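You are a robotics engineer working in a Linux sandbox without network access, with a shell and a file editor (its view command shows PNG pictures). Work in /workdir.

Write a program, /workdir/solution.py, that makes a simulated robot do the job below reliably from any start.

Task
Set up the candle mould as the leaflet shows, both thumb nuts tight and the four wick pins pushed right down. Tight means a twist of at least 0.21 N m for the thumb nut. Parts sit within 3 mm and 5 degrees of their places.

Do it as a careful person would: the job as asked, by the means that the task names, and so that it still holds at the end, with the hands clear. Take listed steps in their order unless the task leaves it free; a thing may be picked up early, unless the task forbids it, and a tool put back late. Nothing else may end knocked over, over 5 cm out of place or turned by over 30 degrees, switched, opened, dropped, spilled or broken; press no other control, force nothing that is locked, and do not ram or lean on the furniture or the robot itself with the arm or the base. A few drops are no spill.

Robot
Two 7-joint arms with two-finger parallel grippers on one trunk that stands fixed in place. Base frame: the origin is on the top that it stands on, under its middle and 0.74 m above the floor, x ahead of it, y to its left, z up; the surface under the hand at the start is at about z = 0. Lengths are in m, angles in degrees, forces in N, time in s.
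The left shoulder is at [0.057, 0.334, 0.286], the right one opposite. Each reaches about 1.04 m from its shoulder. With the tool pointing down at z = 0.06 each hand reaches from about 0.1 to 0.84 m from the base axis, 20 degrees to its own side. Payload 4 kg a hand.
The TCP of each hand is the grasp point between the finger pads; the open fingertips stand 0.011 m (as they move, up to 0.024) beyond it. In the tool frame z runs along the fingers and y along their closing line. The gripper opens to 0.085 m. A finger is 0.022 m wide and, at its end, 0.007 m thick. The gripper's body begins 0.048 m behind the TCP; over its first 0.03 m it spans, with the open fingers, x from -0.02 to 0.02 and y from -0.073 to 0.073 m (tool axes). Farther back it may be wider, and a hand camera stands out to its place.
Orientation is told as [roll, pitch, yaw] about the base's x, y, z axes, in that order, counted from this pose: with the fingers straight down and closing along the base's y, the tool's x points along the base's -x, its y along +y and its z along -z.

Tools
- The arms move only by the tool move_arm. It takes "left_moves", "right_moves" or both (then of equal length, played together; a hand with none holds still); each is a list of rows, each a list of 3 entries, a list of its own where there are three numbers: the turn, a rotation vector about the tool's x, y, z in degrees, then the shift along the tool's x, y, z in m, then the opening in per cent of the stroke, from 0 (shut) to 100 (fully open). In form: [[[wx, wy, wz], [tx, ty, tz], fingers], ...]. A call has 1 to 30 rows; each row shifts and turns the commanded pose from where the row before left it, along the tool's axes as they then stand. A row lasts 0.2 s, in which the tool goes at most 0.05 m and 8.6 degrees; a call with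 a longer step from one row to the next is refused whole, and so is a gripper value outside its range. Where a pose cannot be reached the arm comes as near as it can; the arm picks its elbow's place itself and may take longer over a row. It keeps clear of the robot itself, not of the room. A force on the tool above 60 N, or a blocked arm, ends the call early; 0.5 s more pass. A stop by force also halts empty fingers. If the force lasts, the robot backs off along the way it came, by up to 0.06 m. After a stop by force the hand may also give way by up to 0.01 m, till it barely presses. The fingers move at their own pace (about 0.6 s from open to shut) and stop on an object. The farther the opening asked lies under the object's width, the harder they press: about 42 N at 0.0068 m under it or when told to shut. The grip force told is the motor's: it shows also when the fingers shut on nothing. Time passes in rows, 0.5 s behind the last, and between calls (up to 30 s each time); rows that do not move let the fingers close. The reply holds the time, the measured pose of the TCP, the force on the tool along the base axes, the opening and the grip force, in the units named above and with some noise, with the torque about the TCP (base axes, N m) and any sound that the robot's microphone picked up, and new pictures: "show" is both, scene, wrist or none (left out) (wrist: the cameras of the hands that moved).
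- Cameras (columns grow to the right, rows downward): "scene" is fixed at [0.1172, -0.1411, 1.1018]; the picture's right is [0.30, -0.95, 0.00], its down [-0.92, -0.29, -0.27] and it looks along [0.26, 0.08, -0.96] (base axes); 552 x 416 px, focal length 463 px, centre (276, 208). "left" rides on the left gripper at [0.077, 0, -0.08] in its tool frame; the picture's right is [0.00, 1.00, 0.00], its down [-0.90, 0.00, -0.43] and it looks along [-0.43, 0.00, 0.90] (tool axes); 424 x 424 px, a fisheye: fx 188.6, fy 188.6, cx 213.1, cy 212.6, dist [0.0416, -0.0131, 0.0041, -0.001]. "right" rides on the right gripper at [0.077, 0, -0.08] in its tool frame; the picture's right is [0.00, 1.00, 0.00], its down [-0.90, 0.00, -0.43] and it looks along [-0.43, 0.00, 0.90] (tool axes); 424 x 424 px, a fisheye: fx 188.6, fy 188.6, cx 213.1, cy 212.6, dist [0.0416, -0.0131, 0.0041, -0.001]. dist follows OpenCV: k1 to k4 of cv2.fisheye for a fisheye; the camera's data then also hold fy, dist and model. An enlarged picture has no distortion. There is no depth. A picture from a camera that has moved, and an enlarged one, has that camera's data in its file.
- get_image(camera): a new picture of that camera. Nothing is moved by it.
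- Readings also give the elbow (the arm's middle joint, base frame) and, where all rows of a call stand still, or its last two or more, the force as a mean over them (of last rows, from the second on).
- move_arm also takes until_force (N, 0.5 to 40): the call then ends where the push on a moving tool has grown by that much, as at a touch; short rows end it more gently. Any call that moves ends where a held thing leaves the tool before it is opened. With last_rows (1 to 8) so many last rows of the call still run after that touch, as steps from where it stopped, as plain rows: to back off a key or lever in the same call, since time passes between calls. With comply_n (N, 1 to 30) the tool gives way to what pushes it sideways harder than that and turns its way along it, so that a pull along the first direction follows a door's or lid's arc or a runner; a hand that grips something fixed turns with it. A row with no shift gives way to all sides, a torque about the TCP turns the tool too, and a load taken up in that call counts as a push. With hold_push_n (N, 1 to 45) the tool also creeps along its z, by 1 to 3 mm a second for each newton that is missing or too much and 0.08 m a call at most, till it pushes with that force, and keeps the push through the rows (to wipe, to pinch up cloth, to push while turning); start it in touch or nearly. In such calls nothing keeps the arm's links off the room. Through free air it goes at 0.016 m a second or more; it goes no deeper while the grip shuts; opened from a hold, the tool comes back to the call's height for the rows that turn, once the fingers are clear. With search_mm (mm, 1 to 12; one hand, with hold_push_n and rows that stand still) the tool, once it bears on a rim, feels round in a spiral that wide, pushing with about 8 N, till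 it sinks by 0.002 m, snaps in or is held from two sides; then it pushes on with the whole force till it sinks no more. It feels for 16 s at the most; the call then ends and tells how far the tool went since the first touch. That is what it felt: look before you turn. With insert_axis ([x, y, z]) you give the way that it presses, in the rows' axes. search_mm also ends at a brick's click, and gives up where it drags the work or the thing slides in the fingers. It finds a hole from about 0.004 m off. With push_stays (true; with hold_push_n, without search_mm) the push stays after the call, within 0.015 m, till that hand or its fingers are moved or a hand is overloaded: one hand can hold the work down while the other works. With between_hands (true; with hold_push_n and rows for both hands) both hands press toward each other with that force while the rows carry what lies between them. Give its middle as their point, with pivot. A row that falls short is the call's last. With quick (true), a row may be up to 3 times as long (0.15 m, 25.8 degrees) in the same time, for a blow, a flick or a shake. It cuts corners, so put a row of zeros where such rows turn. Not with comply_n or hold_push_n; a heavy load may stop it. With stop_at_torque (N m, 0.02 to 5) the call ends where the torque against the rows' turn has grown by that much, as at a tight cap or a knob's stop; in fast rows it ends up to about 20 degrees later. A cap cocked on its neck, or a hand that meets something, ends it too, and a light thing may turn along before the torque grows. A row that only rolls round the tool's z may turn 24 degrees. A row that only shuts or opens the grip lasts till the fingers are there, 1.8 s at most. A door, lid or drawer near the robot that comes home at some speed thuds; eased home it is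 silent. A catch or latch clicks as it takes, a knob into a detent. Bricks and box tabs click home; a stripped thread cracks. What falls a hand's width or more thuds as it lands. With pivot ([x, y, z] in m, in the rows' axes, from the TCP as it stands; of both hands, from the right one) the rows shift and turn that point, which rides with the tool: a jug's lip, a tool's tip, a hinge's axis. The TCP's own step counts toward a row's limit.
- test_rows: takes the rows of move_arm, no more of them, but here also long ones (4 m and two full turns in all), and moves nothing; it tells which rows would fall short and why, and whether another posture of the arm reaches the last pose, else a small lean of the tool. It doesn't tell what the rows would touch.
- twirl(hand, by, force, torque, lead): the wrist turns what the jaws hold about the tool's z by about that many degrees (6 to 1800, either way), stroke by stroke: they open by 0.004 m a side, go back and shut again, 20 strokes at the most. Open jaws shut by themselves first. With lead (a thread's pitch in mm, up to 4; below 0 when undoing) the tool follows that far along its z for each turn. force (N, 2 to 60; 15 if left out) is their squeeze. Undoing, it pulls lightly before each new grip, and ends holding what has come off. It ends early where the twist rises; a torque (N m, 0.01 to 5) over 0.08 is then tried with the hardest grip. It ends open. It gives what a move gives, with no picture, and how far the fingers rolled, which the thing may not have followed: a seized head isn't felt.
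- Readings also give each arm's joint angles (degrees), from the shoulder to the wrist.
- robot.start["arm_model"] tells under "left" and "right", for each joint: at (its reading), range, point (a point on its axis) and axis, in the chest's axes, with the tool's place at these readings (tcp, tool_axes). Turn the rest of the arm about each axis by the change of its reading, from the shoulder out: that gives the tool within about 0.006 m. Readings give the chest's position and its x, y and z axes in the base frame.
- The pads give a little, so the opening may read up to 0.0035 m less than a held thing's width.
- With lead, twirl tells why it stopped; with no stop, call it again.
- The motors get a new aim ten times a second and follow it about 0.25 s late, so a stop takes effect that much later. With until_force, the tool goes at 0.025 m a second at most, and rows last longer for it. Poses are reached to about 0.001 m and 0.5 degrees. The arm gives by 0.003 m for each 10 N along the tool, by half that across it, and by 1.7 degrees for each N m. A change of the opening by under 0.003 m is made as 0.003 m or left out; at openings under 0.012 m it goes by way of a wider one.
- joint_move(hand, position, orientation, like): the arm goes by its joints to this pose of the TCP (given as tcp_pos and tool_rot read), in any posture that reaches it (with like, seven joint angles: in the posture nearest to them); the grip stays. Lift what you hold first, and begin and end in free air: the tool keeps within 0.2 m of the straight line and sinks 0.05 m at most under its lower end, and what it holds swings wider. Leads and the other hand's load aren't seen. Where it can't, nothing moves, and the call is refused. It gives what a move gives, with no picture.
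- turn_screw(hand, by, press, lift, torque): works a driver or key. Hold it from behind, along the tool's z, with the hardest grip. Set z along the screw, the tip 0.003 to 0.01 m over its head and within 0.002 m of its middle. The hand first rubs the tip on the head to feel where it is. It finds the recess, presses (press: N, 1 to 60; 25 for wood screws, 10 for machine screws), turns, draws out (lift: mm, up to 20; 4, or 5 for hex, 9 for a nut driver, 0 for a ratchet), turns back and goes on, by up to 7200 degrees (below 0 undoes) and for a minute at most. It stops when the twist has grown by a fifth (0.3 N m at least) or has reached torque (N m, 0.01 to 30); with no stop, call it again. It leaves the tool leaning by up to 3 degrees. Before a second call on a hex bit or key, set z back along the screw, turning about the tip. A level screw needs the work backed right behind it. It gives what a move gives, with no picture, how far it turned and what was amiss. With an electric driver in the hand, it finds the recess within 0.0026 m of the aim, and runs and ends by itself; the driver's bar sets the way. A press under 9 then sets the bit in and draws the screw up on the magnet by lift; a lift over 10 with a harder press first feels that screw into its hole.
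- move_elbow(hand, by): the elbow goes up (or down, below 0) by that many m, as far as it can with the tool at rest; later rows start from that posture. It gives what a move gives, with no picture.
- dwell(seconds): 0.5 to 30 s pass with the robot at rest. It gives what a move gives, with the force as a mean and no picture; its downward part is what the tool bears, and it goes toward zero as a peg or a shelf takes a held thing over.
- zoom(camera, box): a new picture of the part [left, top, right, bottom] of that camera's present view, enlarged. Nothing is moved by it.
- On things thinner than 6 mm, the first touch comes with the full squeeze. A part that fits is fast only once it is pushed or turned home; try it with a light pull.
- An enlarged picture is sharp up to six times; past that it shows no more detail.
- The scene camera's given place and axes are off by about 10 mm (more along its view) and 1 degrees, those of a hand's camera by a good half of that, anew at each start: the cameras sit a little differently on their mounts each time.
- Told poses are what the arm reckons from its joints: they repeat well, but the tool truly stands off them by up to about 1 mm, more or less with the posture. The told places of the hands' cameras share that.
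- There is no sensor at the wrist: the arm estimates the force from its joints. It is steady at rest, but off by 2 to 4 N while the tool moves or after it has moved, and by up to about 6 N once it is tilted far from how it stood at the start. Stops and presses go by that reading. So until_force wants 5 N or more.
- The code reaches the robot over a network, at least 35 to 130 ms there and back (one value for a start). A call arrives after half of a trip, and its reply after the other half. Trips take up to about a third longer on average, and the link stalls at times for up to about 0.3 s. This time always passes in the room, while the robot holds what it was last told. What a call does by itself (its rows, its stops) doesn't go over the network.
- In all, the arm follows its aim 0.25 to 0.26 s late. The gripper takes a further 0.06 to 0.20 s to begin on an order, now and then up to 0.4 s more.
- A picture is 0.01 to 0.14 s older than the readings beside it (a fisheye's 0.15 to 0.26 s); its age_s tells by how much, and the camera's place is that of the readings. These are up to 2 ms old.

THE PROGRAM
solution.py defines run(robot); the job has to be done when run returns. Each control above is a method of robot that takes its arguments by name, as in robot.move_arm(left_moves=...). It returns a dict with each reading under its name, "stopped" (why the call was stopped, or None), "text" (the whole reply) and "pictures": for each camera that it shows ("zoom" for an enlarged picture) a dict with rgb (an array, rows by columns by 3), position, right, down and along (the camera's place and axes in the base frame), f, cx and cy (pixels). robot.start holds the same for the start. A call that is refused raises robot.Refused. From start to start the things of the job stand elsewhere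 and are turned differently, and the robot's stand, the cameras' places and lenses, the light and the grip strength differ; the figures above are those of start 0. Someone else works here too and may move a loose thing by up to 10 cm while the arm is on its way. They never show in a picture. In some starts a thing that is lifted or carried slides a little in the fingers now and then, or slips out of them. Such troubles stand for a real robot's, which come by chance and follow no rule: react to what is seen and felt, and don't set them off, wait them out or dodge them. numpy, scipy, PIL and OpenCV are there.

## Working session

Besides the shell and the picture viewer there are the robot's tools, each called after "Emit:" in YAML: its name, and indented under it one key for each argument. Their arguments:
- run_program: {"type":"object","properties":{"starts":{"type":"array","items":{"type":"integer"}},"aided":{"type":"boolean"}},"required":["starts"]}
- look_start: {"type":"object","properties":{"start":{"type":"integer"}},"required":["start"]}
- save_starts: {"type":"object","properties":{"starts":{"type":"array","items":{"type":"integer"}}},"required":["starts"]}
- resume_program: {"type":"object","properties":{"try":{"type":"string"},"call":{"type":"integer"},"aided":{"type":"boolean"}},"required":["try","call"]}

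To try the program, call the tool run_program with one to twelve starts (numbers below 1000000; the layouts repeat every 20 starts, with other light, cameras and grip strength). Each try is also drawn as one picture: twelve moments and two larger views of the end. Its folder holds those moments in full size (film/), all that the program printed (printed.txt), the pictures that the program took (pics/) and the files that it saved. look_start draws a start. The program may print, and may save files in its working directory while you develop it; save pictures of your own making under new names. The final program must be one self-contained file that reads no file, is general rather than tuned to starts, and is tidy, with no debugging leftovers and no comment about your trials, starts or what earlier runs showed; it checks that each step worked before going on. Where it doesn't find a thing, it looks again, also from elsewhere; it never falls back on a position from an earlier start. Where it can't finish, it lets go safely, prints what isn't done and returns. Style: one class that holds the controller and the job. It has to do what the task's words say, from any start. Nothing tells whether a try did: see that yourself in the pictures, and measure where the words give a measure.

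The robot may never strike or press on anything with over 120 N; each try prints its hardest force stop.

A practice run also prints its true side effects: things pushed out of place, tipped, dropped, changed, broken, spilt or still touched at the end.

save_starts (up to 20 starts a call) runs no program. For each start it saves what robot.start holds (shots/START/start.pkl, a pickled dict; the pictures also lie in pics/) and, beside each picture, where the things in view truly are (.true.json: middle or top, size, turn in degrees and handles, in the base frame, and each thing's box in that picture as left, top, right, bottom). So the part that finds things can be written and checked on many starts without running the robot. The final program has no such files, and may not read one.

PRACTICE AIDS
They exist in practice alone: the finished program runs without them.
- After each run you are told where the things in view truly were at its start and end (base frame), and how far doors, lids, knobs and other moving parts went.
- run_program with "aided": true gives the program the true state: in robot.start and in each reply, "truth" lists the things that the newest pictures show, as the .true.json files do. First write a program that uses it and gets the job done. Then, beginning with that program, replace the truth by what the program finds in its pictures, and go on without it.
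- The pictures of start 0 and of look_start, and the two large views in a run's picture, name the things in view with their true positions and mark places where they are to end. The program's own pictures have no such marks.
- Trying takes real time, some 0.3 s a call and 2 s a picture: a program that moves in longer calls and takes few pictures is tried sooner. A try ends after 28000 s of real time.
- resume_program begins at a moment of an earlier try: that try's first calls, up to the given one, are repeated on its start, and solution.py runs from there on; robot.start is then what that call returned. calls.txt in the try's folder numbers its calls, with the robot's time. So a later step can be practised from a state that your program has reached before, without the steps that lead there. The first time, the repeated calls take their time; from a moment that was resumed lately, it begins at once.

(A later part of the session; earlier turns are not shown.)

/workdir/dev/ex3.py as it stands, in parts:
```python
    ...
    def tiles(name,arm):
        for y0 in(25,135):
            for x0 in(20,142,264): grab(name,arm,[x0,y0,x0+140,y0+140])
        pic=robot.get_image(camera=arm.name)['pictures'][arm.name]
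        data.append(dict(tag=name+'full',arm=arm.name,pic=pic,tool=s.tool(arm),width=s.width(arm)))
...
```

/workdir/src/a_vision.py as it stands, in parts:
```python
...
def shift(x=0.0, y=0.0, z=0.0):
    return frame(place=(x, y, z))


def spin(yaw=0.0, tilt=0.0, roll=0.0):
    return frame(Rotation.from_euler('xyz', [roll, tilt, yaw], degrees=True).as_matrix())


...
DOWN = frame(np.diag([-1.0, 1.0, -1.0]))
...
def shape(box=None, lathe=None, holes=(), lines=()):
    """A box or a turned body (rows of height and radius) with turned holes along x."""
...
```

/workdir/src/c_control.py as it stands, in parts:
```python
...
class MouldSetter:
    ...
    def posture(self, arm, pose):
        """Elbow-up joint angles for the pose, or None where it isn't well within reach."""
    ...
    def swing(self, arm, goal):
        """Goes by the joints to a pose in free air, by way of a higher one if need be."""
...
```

```bash
cd /workdir && cat src/c_control.py
```

```text
# ------------------------------------------------------------- the workplace

MAP_CORNER, MAP_STEP, MAP_SIZE = np.array([-0.45, -1.0]), 0.002, (750, 1050)
MARGINS = ((14, 0.0), (9, 1.0), (6, 2.5), (4, 5.0), (2, 12.0))  # clearance in mm, and its cost
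WRIST = 0.31
SAFE_HEIGHT = 0.2


def map_cells(points):
    """Row and column of the height map under each point."""
    cells = np.rint((points[..., :2] - MAP_CORNER) / MAP_STEP).astype(int)
    return np.clip(cells, 0, np.array(MAP_SIZE) - 1)


def raise_map(heights, points, top):
    """Raises the map to top within the points' outline."""
    cells = map_cells(points)
    low, high = cells.min(0), cells.max(0) + 1
    mask = np.zeros(high - low, np.uint8)
    cv2.fillConvexPoly(mask, cv2.convexHull((cells - low)[:, ::-1].astype(np.int32)), 1)
    patch = heights[low[0]:high[0], low[1]:high[1]]
    np.maximum(patch, mask * np.float32(top), out=patch)


def body_points(form, pose):
    """Points along a shape's edges."""
    return apply(pose, np.vstack(form.edges)[::2, :3] * MM)


def widen(heights, margin):
    """The map with every obstacle grown by margin (mm)."""
    size = 2 * round(margin * MM / MAP_STEP) + 1
    disc = np.hypot(*np.indices((size, size)) - size // 2) <= size // 2 + 0.3
    return cv2.dilate(heights, disc.astype(np.uint8)) * (1 + margin / 200)


def is_clear(heights, points):
    return bool((points[:, 2] > heights[tuple(map_cells(points).T)]).all())


# How each part is held: its width between the pads, the fingertips' height over its foot and
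# the room left on each side before closing (mm); the tilts and rolls that the hand may have.
GRIPS = {
    'plug': Bag(width=33, tips=15, room=8, tilts=(0,), rolls=(0,)),
    'tube': Bag(width=40, tips=62, room=9, tilts=(0, 10, 20, 30), rolls=(0,)),
    'plate': Bag(width=54, tips=2.5, room=7, tilts=(0, 10, 20), rolls=(0,)),
    'spacer': Bag(width=20, tips=5, room=7, tilts=(0, 10, 20), rolls=(0,)),
    'bar': Bag(width=20, tips=1, room=6, tilts=(0, 10), rolls=(0, 7, 14, 21)),
    'nut': Bag(width=30, tips=2.5, room=7, tilts=(0,), rolls=(0,)),
    'pin': Bag(width=14, tips=137.5, room=7, tilts=(0,), rolls=(0,)),
}
LONG = ('plate', 'bar')
# Heights of the parts' feet over the table in the finished mould (mm), and their places along it.
SEATS = {'plug': (12, CELLS), 'tube': (26, CELLS), 'plate': (111, (0,)), 'spacer': (124, RODS),
         'bar': (144, (0,)), 'nut': (154, RODS), 'pin': (18, CELLS)}


class MouldSetter:
    """Drives the two arms and does the job."""

    def __init__(self, robot):
        self.robot = robot
        self.now = dict(robot.start)
        self.arms = [self.describe_arm('left', 1), self.describe_arm('right', -1)]
        self.fixtures = np.zeros(MAP_SIZE, np.float32)
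        self.ahead = 0.0
        self.loose = []
        self.base = None
        self.built = []
        raise_map(self.fixtures, circle(0, 0, 40)[:, :3] * MM, 2.0)
        for arm in self.arms:
            raise_map(self.fixtures, circle(0, 0, 50)[:, :3] * MM + arm.points[0], 0.36)

    # ---------------------------------------------------------- readings

    def call(self, control, **arguments):
        reply = getattr(self.robot, control)(**arguments)
        self.now.update(reply)
        return reply

    def tool(self, arm):
        roll, pitch, yaw = self.now[arm.name + '_tool_rot']
        return shift(*self.now[arm.name + '_tcp_pos']) @ spin(yaw, pitch, roll) @ DOWN

    def width(self, arm):
        return self.now[arm.name + '_width'] / MM

    def joints(self, arm):
        return np.radians(self.now[arm.name + '_joint angles'])

    # -------------------------------------------------------- kinematics

    def describe_arm(self, name, side):
        model, lens = self.now['arm_model'][name], self.now['pictures'][name]
        arm = Bag(name=name, side=side, fix=np.eye(4), parked=False, held=None, opening=85.0,
                  lens=Bag(f=lens['f'], centre=np.array([lens['cx'], lens['cy']]) - 0.5, dist=lens['dist']),
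                  at=np.radians(model['at']), limits=np.radians(model['range']),
                  points=np.array(model['point']) + self.now['chest position'],
                  axes=unit(np.array(model['axis'])))
        arm.cross = np.cross(np.eye(3), arm.axes[:, None])
        arm.tool = self.tool(arm)
        return arm

    @staticmethod
    def forward(arm, joints):
        """The tool's pose, and a point on each joint's axis with that axis."""
        angles = (joints - arm.at)[:, None, None]
        turns = np.eye(3) + np.sin(angles) * arm.cross + (1 - np.cos(angles)) * arm.cross @ arm.cross
        rotation, place = np.eye(3), np.zeros(3)
        points, axes = np.zeros((7, 3)), np.zeros((7, 3))
        for k in range(7):
            points[k], axes[k] = rotation @ arm.points[k] + place, rotation @ arm.axes[k]
            rotation = rotation @ turns[k]
            place = points[k] - rotation @ arm.points[k]
        return frame(rotation, place) @ arm.tool, points, axes

    def posture(self, arm, pose):
        """Elbow-up joint angles for the pose, or None where it isn't well within reach."""
        def angle(start, end, axis):
            return np.arctan2(np.cross(start, end) @ axis, start @ end)

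        upper, fore = 0.421, 0.314
        wrist = apply(pose, (0, 0, -WRIST))
        aim = wrist - arm.points[1]
        if not 0.255 < norm(aim) < 0.722:
            return None
        for _ in range(3):
            reach = min(norm(aim), upper + fore - MM)
            rise = np.arccos((upper ** 2 + reach ** 2 - fore ** 2) / (2 * upper * reach))
            bend = np.arccos((reach ** 2 - upper ** 2 - fore ** 2) / (2 * upper * fore))
            joints = np.array([np.arctan2(aim[1], aim[0]) * arm.axes[0, 2],
                               np.arccos(unit(aim)[2]) - rise, 0, bend, 0, 0, 0])
            straight, points, axes = self.forward(arm, joints)
            aim = aim + wrist - apply(straight, (0, 0, -WRIST))
        hinge = unit(np.cross(straight[:3, 2], pose[:3, 2]))
        joints[4:6] = angle(axes[5], hinge, axes[4]), angle(straight[:3, 2], pose[:3, 2], hinge)
        bent, _, axes = self.forward(arm, joints)
        joints[6] = angle(bent[:3, 0], pose[:3, 0], axes[6])
        spare = np.array([10, 5, 0, 2, 60, 3, 8]) * DEG
        forearm = np.linspace(points[3], wrist, 8)
        if ((joints < arm.limits[:, 0] + spare) | (joints > arm.limits[:, 1] - spare)).any() \
                or norm(forearm[:, :2], axis=1).min() < 0.1:
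            return None
        return joints

    # ---------------------------------------------------------- planning

    def assembly(self):
        """The shapes of the mould as far as it is built, in the base's frame."""
        parts = [(SHAPES['base'], np.eye(4))] + [(SHAPES['rod'], shift(x * MM, 0, 0.02)) for x in RODS]
        return parts + [(SHAPES[kind], seat) for kind, seat in self.built]

    def scene(self, without=None):
        """Every known part that rests somewhere, with its pose."""
        parts = [(SHAPES[thing.kind], thing.pose) for thing in self.loose if thing is not without]
        if self.base is not None:
            parts += [(form, self.base @ place) for form, place in self.assembly()]
        return parts

    def height_map(self, without=None, threaded=()):
        """Heights of all obstacles but one loose thing and the rods at the threaded places."""
        heights = self.fixtures.copy()
        for form, pose in self.scene(without):
            if not any(form is SHAPES['rod'] and apart(pose, place) < 0.01 for place in threaded):
                points = body_points(form, pose)
                raise_map(heights, points, points[:, 2].max())
        return heights

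    def rank(self, choices, widths, heights, hang=0.0):
        """The choices (arm, tool pose, cost) that are in reach and clear, cheapest first."""
        maps = [(widen(heights, margin), cost) for margin, cost in MARGINS]
        hand = np.vstack([hand_points(width) for width in widths])
        ranked = []
        for choice in choices:
            arm, points = choice.arm, apply(choice.pose, hand)
            squeeze = next((cost for grown, cost in maps if is_clear(grown, points)), None)
            low = None if squeeze is None else self.posture(arm, choice.pose)
            high = None if low is None else self.posture(arm, self.hover(choice.pose, hang))
            if high is not None and abs(high - low).max() < 1.5:
                travel = abs(high - self.joints(arm)).max() / 2 + 0.5 * arm.parked
                ranked.append(Bag(**{**vars(choice), 'cost': choice.cost + squeeze + travel}))
        return sorted(ranked, key=lambda choice: choice.cost)

    @staticmethod
    def hover(pose, hang=0.0):
        """The pose lifted till the fingers, or a load that hangs so far below, pass over everything."""
        return at_height(pose, max(pose[2, 3] + 0.03, SAFE_HEIGHT + max(hang, 0.025)))

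    def way_is_free(self, arm, start, end, heights):
        points = hand_points(self.width(arm))[::3]
        if arm.held:
            points = np.vstack([points, body_points(SHAPES[arm.held.kind], arm.held.in_hand)])
        poses = [self.forward(arm, joints)[0] for joints in np.linspace(start, end, 41)[1:-1]]
        return all(is_clear(heights, apply(pose, points)) for pose in poses)

    # ------------------------------------------------------------ motion

    def send(self, arm, rows, **options):
        """Plays rows of turn and shift; returns why they were stopped, or None."""
        rows = [[np.degrees(turning).tolist(), list(map(float, way)), arm.opening / 0.85]
                for turning, way in rows]
        for first in range(0, len(rows), 30):
            reply = self.call('move_arm', **{arm.name + '_moves': rows[first:first + 30]}, **options)
            if reply['stopped']:
                return reply['stopped']
        return None

    def rows_to(self, arm, goal, step):
        change = inv(self.tool(arm)) @ goal
        turning = twist(change)
        count = int(max(norm(change[:3, 3]) / step, norm(turning) / 0.13)) + 1
        return [(turning / count, turn(-turning * k / count) @ change[:3, 3] / count) for k in range(count)]

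    def move(self, arm, goal, step=0.04, rest=2, **options):
        """Goes straight to the goal, reckoned from the measured pose, and lets the arm settle."""
        return self.send(arm, self.rows_to(arm, goal, step) + [np.zeros((2, 3))] * rest, **options)

    def feel(self, arm, goal, force=9, step=0.005):
        """Goes slowly toward the goal and stops at a touch."""
        return self.move(arm, goal, step, until_force=force)

    def fingers(self, arm, opening):
        arm.opening = float(np.clip(opening, 0, 85))
        self.send(arm, [np.zeros((2, 3))])

    def swing(self, arm, goal):
        """Goes by the joints to a pose in free air, by way of a higher one if need be."""
        start, end = self.joints(arm), self.posture(arm, goal)
        if end is None:
            raise RuntimeError(f'a pose is out of reach of the {arm.name} arm')
        heights = widen(self.height_map(), 12)
        stops = [(goal, end)]
        if not self.way_is_free(arm, start, end, heights):
            middle = self.forward(arm, (start + end) / 2)[0]
            inward = unit(np.append(arm.points[1, :2] - middle[:2, 3], 0))
            for rise, pull in ((0.06, 0), (0.12, 0), (0.06, 0.08), (0.12, 0.08), (0.12, 0.16), (0.18, 0.24)):
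                via = shift(*(inward * pull + (0, 0, rise))) @ middle
                joints = self.posture(arm, via)
                if joints is not None and self.way_is_free(arm, start, joints, heights) \
                        and self.way_is_free(arm, joints, end, heights):
                    stops.insert(0, (via, joints))
                    break
            else:
                raise RuntimeError(f'there is no free way for the {arm.name} arm')
        for pose, joints in stops:
            orientation = Rotation.from_matrix((pose @ DOWN)[:3, :3]).as_euler('xyz', degrees=True)
            reply = self.call('joint_move', hand=arm.name, position=pose[:3, 3].tolist(),
                              orientation=orientation.tolist(), like=np.degrees(joints).tolist())
            arm.parked = False
            if reply['stopped']:
                raise RuntimeError(f'the {arm.name} arm was stopped on its way: {reply["stopped"]}')
        self.call('dwell', seconds=0.5)

    def park(self, arm):
        """Turns the arm aside, along the wall and high above the table."""
        if not arm.parked:
            aside = spin(self.ahead + 90 * arm.side) @ shift(x=0.26) @ spin(90 * arm.side)
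            self.swing(arm, at_height(shift(*arm.points[1]) @ aside @ DOWN, 0.42))
            arm.parked = True

    def travel(self, arm, goal):
        self.park(self.arms[arm is self.arms[0]])
        self.swing(arm, goal)

    def rise(self, arm, hang=0.0):
        """Lifts the hand straight up to where it can travel."""
        here = self.tool(arm)
        if here[2, 3] < SAFE_HEIGHT + max(hang, 0.025) - 0.005:
            return self.move(arm, self.hover(here, hang), rest=0)
        return None

    # ----------------------------------------------------------- looking

    def zoom(self, arm, points, pad):
        """An enlarged picture of the points and pad (m) round them, or None if they are out of view."""
        points, tool = np.atleast_2d(points), self.tool(arm)
        eye = Bag(pose=tool @ CAMERA @ arm.fix, **vars(arm.lens))
        pixels = project(eye, points)
        border = pad * eye.f / norm(points - eye.pose[:3, 3], axis=1).min()
        limit = 0.9 * eye.centre
        low = np.clip(pixels.min(0) - border, eye.centre - limit, eye.centre + limit)
        high = np.clip(pixels.max(0) + border, eye.centre - limit, eye.centre + limit)
        half = max((high - low).max() / 2, 22)
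        middle = np.clip((low + high) / 2, eye.centre - limit + half, eye.centre + limit - half)
        box = np.rint([*(middle - half), *(middle + half)]).astype(int).tolist()
        view = make_view(self.robot.zoom(camera=arm.name, box=box)['pictures']['zoom'], arm.fix)
        view.tool, view.boxes = tool, finger_boxes(self.width(arm))
        return view

    def calibrate_on_fingers(self, arm):
        """Finds how the camera really sits on the hand from its view of the finger pads."""
        self.fingers(arm, 51)
        self.call('dwell', seconds=0.5)
        tool, pads = self.tool(arm), finger_pads(self.width(arm))
        points = body_points(pads, np.eye(4))
        views = [self.zoom(arm, apply(tool, points[points[:, 1] * side > 0]), 0.011) for side in (-1, 1)]
        for view in views:
            view.boxes = None
        found = measure(views, [(pads, np.eye(4))], tool, (10, 10, 10, 1, 1, 1), (14, 14, 14, 0, 0, 0))
        arm.fix = inv(views[0].told) @ tool @ inv(found.pose) @ views[0].pose
        return found
```

```bash
cd /workdir && cat src/d_explore.py dev/tail.py dev/ex2.py dev/ex3.py; ls runs
```

```text
    def look_at(self, arm, thing, span=8):
        form = SHAPES[thing.kind]
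        view = self.zoom(arm, corners(form, thing.pose)[:, :] if thing.kind != 'pin' else apply(thing.pose,[(0,0,.1),(0,0,.16)]), span * MM)
        long = thing.kind in LONG
        sig=(5,5,1,1,1,3) if long else (5,5,.5,.1,.1,.01)
        found = measure([view], [(form, np.eye(4))], thing.pose, sig, (span, span, 0, 0, 0, 2 * long), self.scene(thing))
        print('   look', thing.kind, np.round((found.pose-thing.pose)[:3,3]*1000,2), round(found.match,2), found.count)
        thing.pose = found.pose
        return found

    def look_at_base(self, arm, spots=()):
        screens=[(SHAPES[t.kind],t.pose) for t in self.loose]
        if arm.held: screens.append((SHAPES[arm.held.kind], self.tool(arm)@arm.held.in_hand))
        views=[self.zoom(arm, corners(SHAPES['base'], self.base), .005)]+[self.zoom(arm, apply(self.base,p), r) for p,r in spots]
        found=measure(views,self.assembly(),self.base,(5,5,.4,.05,.05,2),(3,3,0,0,0,1),screens)
        print('   base', np.round(found.pose[:3,3]*1000,2), np.round(twist(found.pose)/DEG,2), round(found.match,2), found.count)
        self.base=found.pose

    def look_in_hand(self, arm):
        thing=arm.held; form=SHAPES[thing.kind]; tool=self.tool(arm)
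        pose=tool@thing.in_hand
        pts=corners(form,pose)
        if thing.kind in LONG: pts=apply(pose,np.array([[-60,0,10],[152,0,10]])*MM) if (inv(tool)@pose)[0,0]>0 else apply(pose,np.array([[60,0,10],[-152,0,10]])*MM)
        views=[self.zoom(arm,pts,.004)]
        pivot=tool@shift(z=.012)
        found=measure(views,[(form,inv(pivot)@pose)],pivot,(2,.3,2,.5,3,.4),(3,0,4,0,0,0))
        d=inv(pivot)@found.pose
        print('   held',thing.kind,np.round(d[:3,3]*1000,2),np.round(twist(d)/DEG,2),round(found.match,2),found.count)
        thing.in_hand=inv(tool)@found.pose@inv(pivot)@pose

    def grasps(self, kind):
        g=GRIPS[kind]
        for tilt in {s*t for t in g.tilts for s in(-1,1)}:
            yield tilt, shift(z=(g.tips+11*np.sin(abs(tilt)*DEG))*MM)@spin(0,tilt)@DOWN@shift(z=-fingertip(g.width)*MM)

    def plan(self, thing, seat):
        g=GRIPS[thing.kind]; yaws=(0,180) if thing.kind in LONG else range(0,360,15)
        picks=[];puts=[]
        for tilt,G in self.grasps(thing.kind):
            for arm in self.arms:
                for yaw in yaws:
                    puts.append(Bag(arm=arm,tilt=tilt,pose=self.base@seat@spin(yaw)@G,cost=0,grasp=spin(yaw)@G,seat=seat@spin(yaw)))
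                    for roll in {s*t for t in g.rolls for s in(-1,1)}:
                        c=shift(z=SHAPES[thing.kind].size[2]/2*MM)
                        picks.append(Bag(arm=arm,tilt=tilt,G=G,pose=thing.pose@spin(yaw)@c@spin(0,0,roll)@inv(c)@G,cost=abs(tilt)/5+abs(roll)/4,turn=spin(yaw)@c@spin(0,0,roll)@inv(c)))
        hang=(g.tips+25)*MM
        picks=self.rank(picks,(g.width,g.width+2*g.room),self.height_map(thing),hang)
        puts=self.rank(puts,(g.width,g.width+8),self.height_map(thing,[self.base@seat@shift(x*MM) for x in ((0,) if thing.kind not in LONG else ())]),hang)
        pairs=[(a.cost+b.cost,a,b) for a in picks for b in puts if a.arm is b.arm and a.tilt==b.tilt]
        print('plan',thing.kind,len(picks),len(puts),len(pairs))
        return min(pairs,key=lambda p:p[0])[1:]+(hang,)

    def pick(self, thing, seat):
        pick,put,hang=self.plan(thing,seat); arm=pick.arm; g=GRIPS[thing.kind]
        print('  ',arm.name,pick.tilt,round(pick.cost,1),round(put.cost,1))
        self.fingers(arm,g.width+2*g.room); self.travel(arm,self.hover(pick.pose))
        self.look_at(arm,thing,25 if thing.kind in('nut','spacer') else 8)
        goal=lambda: thing.pose@pick.turn@pick.G
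        up=SHAPES[thing.kind].size[2]-g.tips+14
        self.feel(arm,shift(z=up*MM)@goal(),10,.02); self.look_at(arm,thing,3)
        self.feel(arm,goal()); self.fingers(arm,0)
        thing.in_hand=inv(self.tool(arm))@thing.pose@pick.turn
        thing.in_hand=shift(thing.in_hand[0,3],0,thing.in_hand[2,3])@frame(inv(pick.G)[:3,:3])
        self.loose.remove(thing); arm.held=thing
        self.rise(arm,hang)
        return arm,put,hang

    def hold_over(self, arm, seat, height): return self.base@seat@shift(z=height*MM)@inv(arm.held.in_hand)

    def put(self, arm, put, hang, entry):
        kind=arm.held.kind; seat=put.seat; x=seat[0,3]
        if kind in LONG:
            self.travel(arm,shift(z=.09)@self.hover(put.pose,hang)@shift(-.075,.06,0))
            self.look_at_base(arm,[((r*MM,0,.16),.015) for r in RODS])
            self.move(arm,self.hold_over(arm,seat,entry+30))
            self.look_in_hand(arm)
        else:
            self.travel(arm,self.hover(put.pose,hang))
            self.look_in_hand(arm)
            self.feel(arm,self.hold_over(arm,seat,entry+30),10,.02)
            self.look_at_base(arm,[((x,0,seat[2,3]+entry*MM),.03)])
        for h in(10,3):
            self.feel(arm,self.hold_over(arm,seat,entry+h)); print('   miss',np.round((self.tool(arm)@arm.held.in_hand-self.base@seat)[:3,3]*1000,2))
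        self.feel(arm,self.hold_over(arm,seat,-8),7,.003); print('   DOWN',np.round((self.tool(arm)@arm.held.in_hand-self.base@seat)[:3,3]*1000,2))
        self.look_in_hand(arm); print('   DOWN',np.round((self.tool(arm)@arm.held.in_hand-self.base@seat)[:3,3]*1000,2))

    def let_go(self, arm, put):
        kind=arm.held.kind
        self.fingers(arm,GRIPS[kind].width+8); arm.held=None; self.built.append((kind,put.seat))
        self.move(arm,shift(z=.04)@self.tool(arm)); self.rise(arm)


# ---- development only
import pickle, time, traceback
_count=[0]; _t0=time.time()
_call=MouldSetter.call
def _logged(self, control, **kw):
    r=_call(self,control,**kw); _count[0]+=1
    a=kw.get('hand') or ('left' if 'left_moves' in kw else 'right' if 'right_moves' in kw else None)
    if a:
        extra=[l for l in r['text'].split('\n') if not l.startswith(('left','right','chest','time_s','stopped in row'))]
        opts={k:v for k,v in kw.items() if k not in('left_moves','right_moves','hand','position','orientation','like')}
        print(f"      #{_count[0]} t{r['time_s']:.0f}/{time.time()-_t0:.0f} {control[:5]} {a[0]} {opts or ''} {r[a+'_tcp_pos']} {r[a+'_tool_rot']} F{r[a+'_force']} w{r[a+'_width']*1000:.1f} g{r[a+'_gripper_force']}",(r['stopped'] or '')[:110],*[e[:300] for e in extra])
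    return r
MouldSetter.call=_logged
_zoom=MouldSetter.zoom
def _z(self,*a,**k):
    v=_zoom(self,*a,**k); _count[0]+=1; v.n=_count[0]; return v
MouldSetter.zoom=_z
_fit=fit
def fit(sights,*a,**k):
    r=_fit(sights,*a,**k)
    for s in sights:
        im=cv2.resize(((s.view.rgb[:,:,::-1]/255.)**.7*255).astype(np.uint8),None,fx=1.5,fy=1.5,interpolation=cv2.INTER_CUBIC)
        if len(s.points):
            uv,n,_=edge_pixels(s,r.change); off,w=find_edges(s.view,uv,n,2.)
            for u,o,ww in zip(uv,off,w): cv2.circle(im,tuple(int(a) for a in((u+.5)*1.5-.5)*16),14,(0,255,0) if ww>0 and abs(o)<1 else (0,0,255),-1,cv2.LINE_AA,4)
        n=getattr(s.view,'n',0); s.view.used=getattr(s.view,'used',0)+1
        if SAVE and s.view.used<=3: cv2.imwrite(f'f{n:04d}_{s.view.used}.jpg',im)
    return r
SAVE=True
NAMES={'silicone plug':'plug','mould tube':'tube','wick pin':'pin','pouring plate':'plate','pin guide bar':'bar','spacer':'spacer','mould base':'base'}
def truth_things(reply):
    return [Bag(kind=NAMES[t['name']],pose=shift(t['centre'][0],t['centre'][1],t['foot_top_z'][0])@spin(t['yaw'])) for t in reply['truth'] if t['name'] in NAMES]
def setup(robot):
    s=MouldSetter(robot)
    s.loose=[t for t in truth_things(robot.start) if t.kind!='base']; s.base=[t.pose for t in truth_things(robot.start) if t.kind=='base'][0]
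    for k,x,y in(('nut',.2606,-.2474),('nut',.335,-.27),('spacer',.25,-.385)): s.loose.append(Bag(kind=k,pose=shift(x,y)))
    for k in range(30): raise_map(s.fixtures,np.array([[.535+k*.005,-.221,0],[.535+k*.005,.202,0],[.74,.202,0],[.74,-.221,0]]),.00925*(k+1))
    raise_map(s.fixtures,np.array([[.74,-1,0],[.74,1,0],[1,1,0],[1,-1,0]]),2)
    raise_map(s.fixtures,np.array([[.428,-.27,0],[.454,-.27,0],[.454,-.43,0],[.428,-.43,0]]),.06)
    return s
ENTRY={'plug':8,'tube':12,'plate':54.5,'spacer':41.5,'bar':21.5}
def run(robot):
    s=setup(robot)
    try:
        for arm in s.arms: s.move(arm,at_height(s.tool(arm),.4)); print(s.calibrate_on_fingers(arm).match,np.round(arm.fix[:3,3]*1000,2))
        for kind in('plug','tube','plate','spacer','bar'):
            z,xs=SEATS[kind]
            for x in xs:
                for thing in [t for t in s.loose if t.kind==kind]:
                    try: s.plan(thing,shift(x*MM,0,z*MM)); break
                    except ValueError: pass
                arm,put,hang=s.pick(thing,shift(x*MM,0,z*MM)); s.put(arm,put,hang,ENTRY[kind]); s.let_go(arm,put)
                pickle.dump(([(t.kind,t.pose) for t in s.loose],s.base,s.built,[(a.fix,a.parked,a.opening) for a in s.arms]),open(f'state{_count[0]}.pkl','wb'))
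    except Exception: traceback.print_exc(file=__import__('sys').stdout)
def run(robot):
    s=MouldSetter(robot); data=[]
    T={t.kind:t.pose for t in truth_things(robot.start)}
    pins=[t.pose for t in truth_things(robot.start) if t.kind=='pin']
    zoom0=robot.zoom
    def grab(tag,arm,box):
        r=zoom0(camera=arm.name,box=box); pic=r['pictures']['zoom']
        data.append(dict(tag=tag,arm=arm.name,box=box,pic=pic,tool=s.tool(arm),width=s.width(arm)))
        return r
    class Spy:
        def __getattr__(self,k): return getattr(robot,k)
        def zoom(self,camera,box): return grab(tag,s.arms[camera=='right'],box)
    s.robot=Spy()
    def tiles(name,arm):
        for y0 in(25,135):
            for x0 in(20,142,264): grab(name,arm,[x0,y0,x0+140,y0+140])
        pic=robot.get_image(camera=arm.name)['pictures'][arm.name]
        data.append(dict(tag=name+'full',arm=arm.name,pic=pic,tool=s.tool(arm),width=s.width(arm)))
    try:
        for arm in s.arms:
            s.move(arm,shift(.25,.19*arm.side,.42)@spin(0,-10)@DOWN,rest=0)
        for arm in s.arms:
            s.swing(arm,shift(.25,.19*arm.side,.42)@spin(0,-10)@DOWN)
        for arm in s.arms: tiles('near',arm)
        for arm in s.arms:
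            tag='pads85'; tool=s.tool(arm); pts=body_points(finger_pads(85),np.eye(4))
            for side in(-1,1): s.zoom(arm,apply(tool,pts[pts[:,1]*side>0]),.011)
            tag='pads51'; s.calibrate_on_fingers(arm); s.fingers(arm,85)
        ahead=45 if abs(twist(T['bar'])[2]/DEG%180-90)>30 else 0
        s.ahead=ahead; W=at_height(shift(*T['bar'][:3,3]),0)@spin(ahead); s.base=T['base']
        for k in range(30): raise_map(s.fixtures,apply(W,np.array([[.055+k*.005,-.19,0],[.055+k*.005,.27,0],[.27,.27,0],[.27,-.19,0]])),.00925*(k+1))
        raise_map(s.fixtures,apply(W,np.array([[.26,-.6,0],[.26,.6,0],[.4,.6,0],[.4,-.6,0]])),2)
        for arm in s.arms[::-1]:
            s.swing(arm,W@shift(-.06,.40*arm.side,.42)@spin(45*arm.side)@DOWN); tiles('far',arm)
        for arm in s.arms:
            for yaw in(90,-90):
                try:
                    s.travel(arm,shift(*s.base[:2,3],.26)@spin(ahead+yaw*arm.side)@DOWN)
                    tag='base'; s.zoom(arm,corners(SHAPES['base'],s.base),.01)
                except Exception as e: print('fail',e)
    except Exception: traceback.print_exc(file=__import__('sys').stdout)
    pickle.dump((data,{k:v for k,v in robot.start.items()}),open('survey.pkl','wb'))
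002_start0
003_start0
004_start0
005_start14
005_start3
006_start14
007_start14
008_start14
009_start14
010_start13
010_start19
010_start7
010_start9
```

View /workdir/start0/pics/000_scene.png

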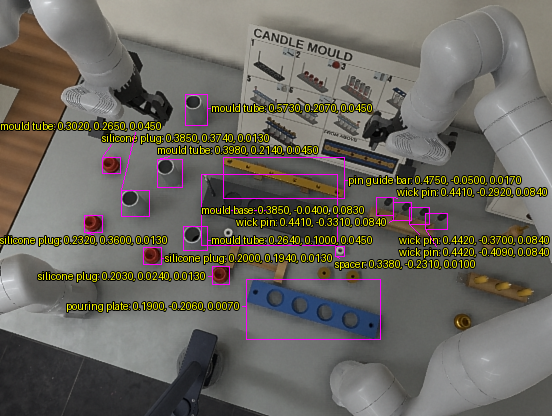

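```bash
cd /workdir && cat > dev/sv.py <<'E'
import pickle,sys,cv2,numpy as np
d,st=pickle.load(open(sys.argv[1]+'/survey.pkl','rb'))
print([(x['tag'],x['arm'],x['pic']['rgb'].shape[:2]) for x in d if 'full' in x['tag'] or x['tag']=='base'], d[0]['pic']['rgb'].shape, d[0]['pic']['f'])
ims=[x['pic']['rgb'] for x in d if 'full' in x['tag']]
cv2.imwrite('v/a.png',cv2.resize(np.vstack([np.hstack(ims[:2]),np.hstack(ims[2:][::-1])]),None,fx=1.3,fy=1.3,interpolation=cv2.INTER_CUBIC)[:,:,::-1])
E
python dev/sv.py runs/010_start7
```

```text
[('nearfull', 'left', (424, 424)), ('nearfull', 'right', (424, 424)), ('farfull', 'right', (424, 424)), ('farfull', 'left', (424, 424)), ('base', 'left', (424, 424)), ('base', 'left', (424, 424)), ('base', 'right', (424, 424)), ('base', 'right', (424, 424))] (424, 424, 3) 225.4
```

View /workdir/v/a.png

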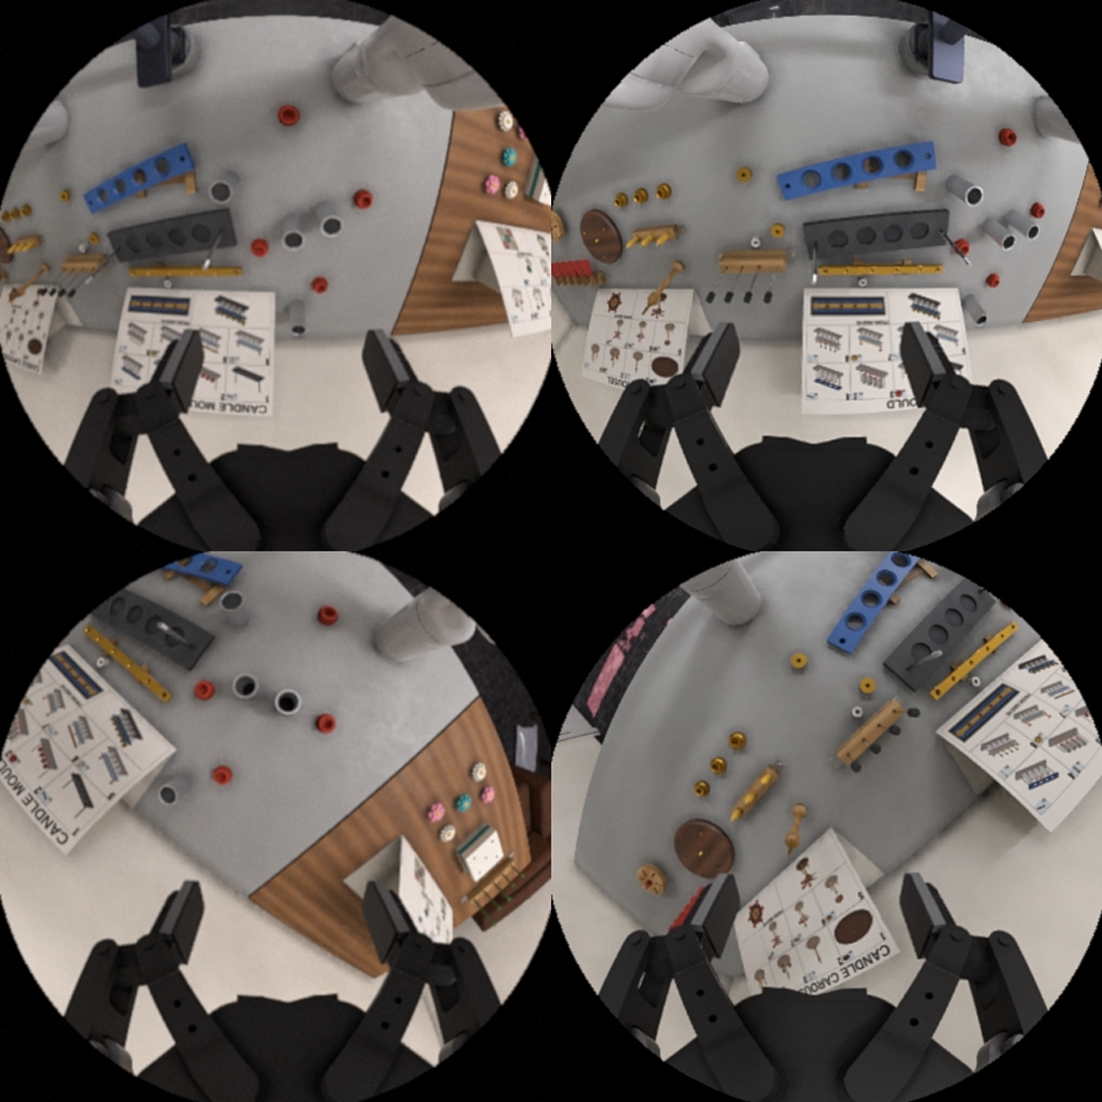

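```bash
cd /workdir && python - <<'E'
s=open('dev/ex3.py').read()
s=s.replace("""            s.swing(arm,W@shift(-.06,.40*arm.side,.42)@spin(45*arm.side)@DOWN); tiles('far',arm)
""","""            want=W@shift(-.06,.40*arm.side,.42)@spin(45*arm.side)@DOWN
            for k in range(20):
                pose=shift(*((np.array([.25,.19*arm.side,.42])-want[:3,3])*k/20))@want
                if s.posture(arm,pose) is not None: break
            s.swing(arm,pose); tiles('far',arm)
""")
s=s.replace("pickle.dump((data","print('\\n'*60+'done',len(data)); pickle.dump((data")
open('dev/ex3.py','w').write(s)
E
cat src/a_vision.py src/c_control.py dev/tail.py dev/ex3.py | sed 's/^SAVE=True/SAVE=False/' > solution.py; python -c "import ast;ast.parse(open('solution.py').read())"
```

```text
(no output)
```

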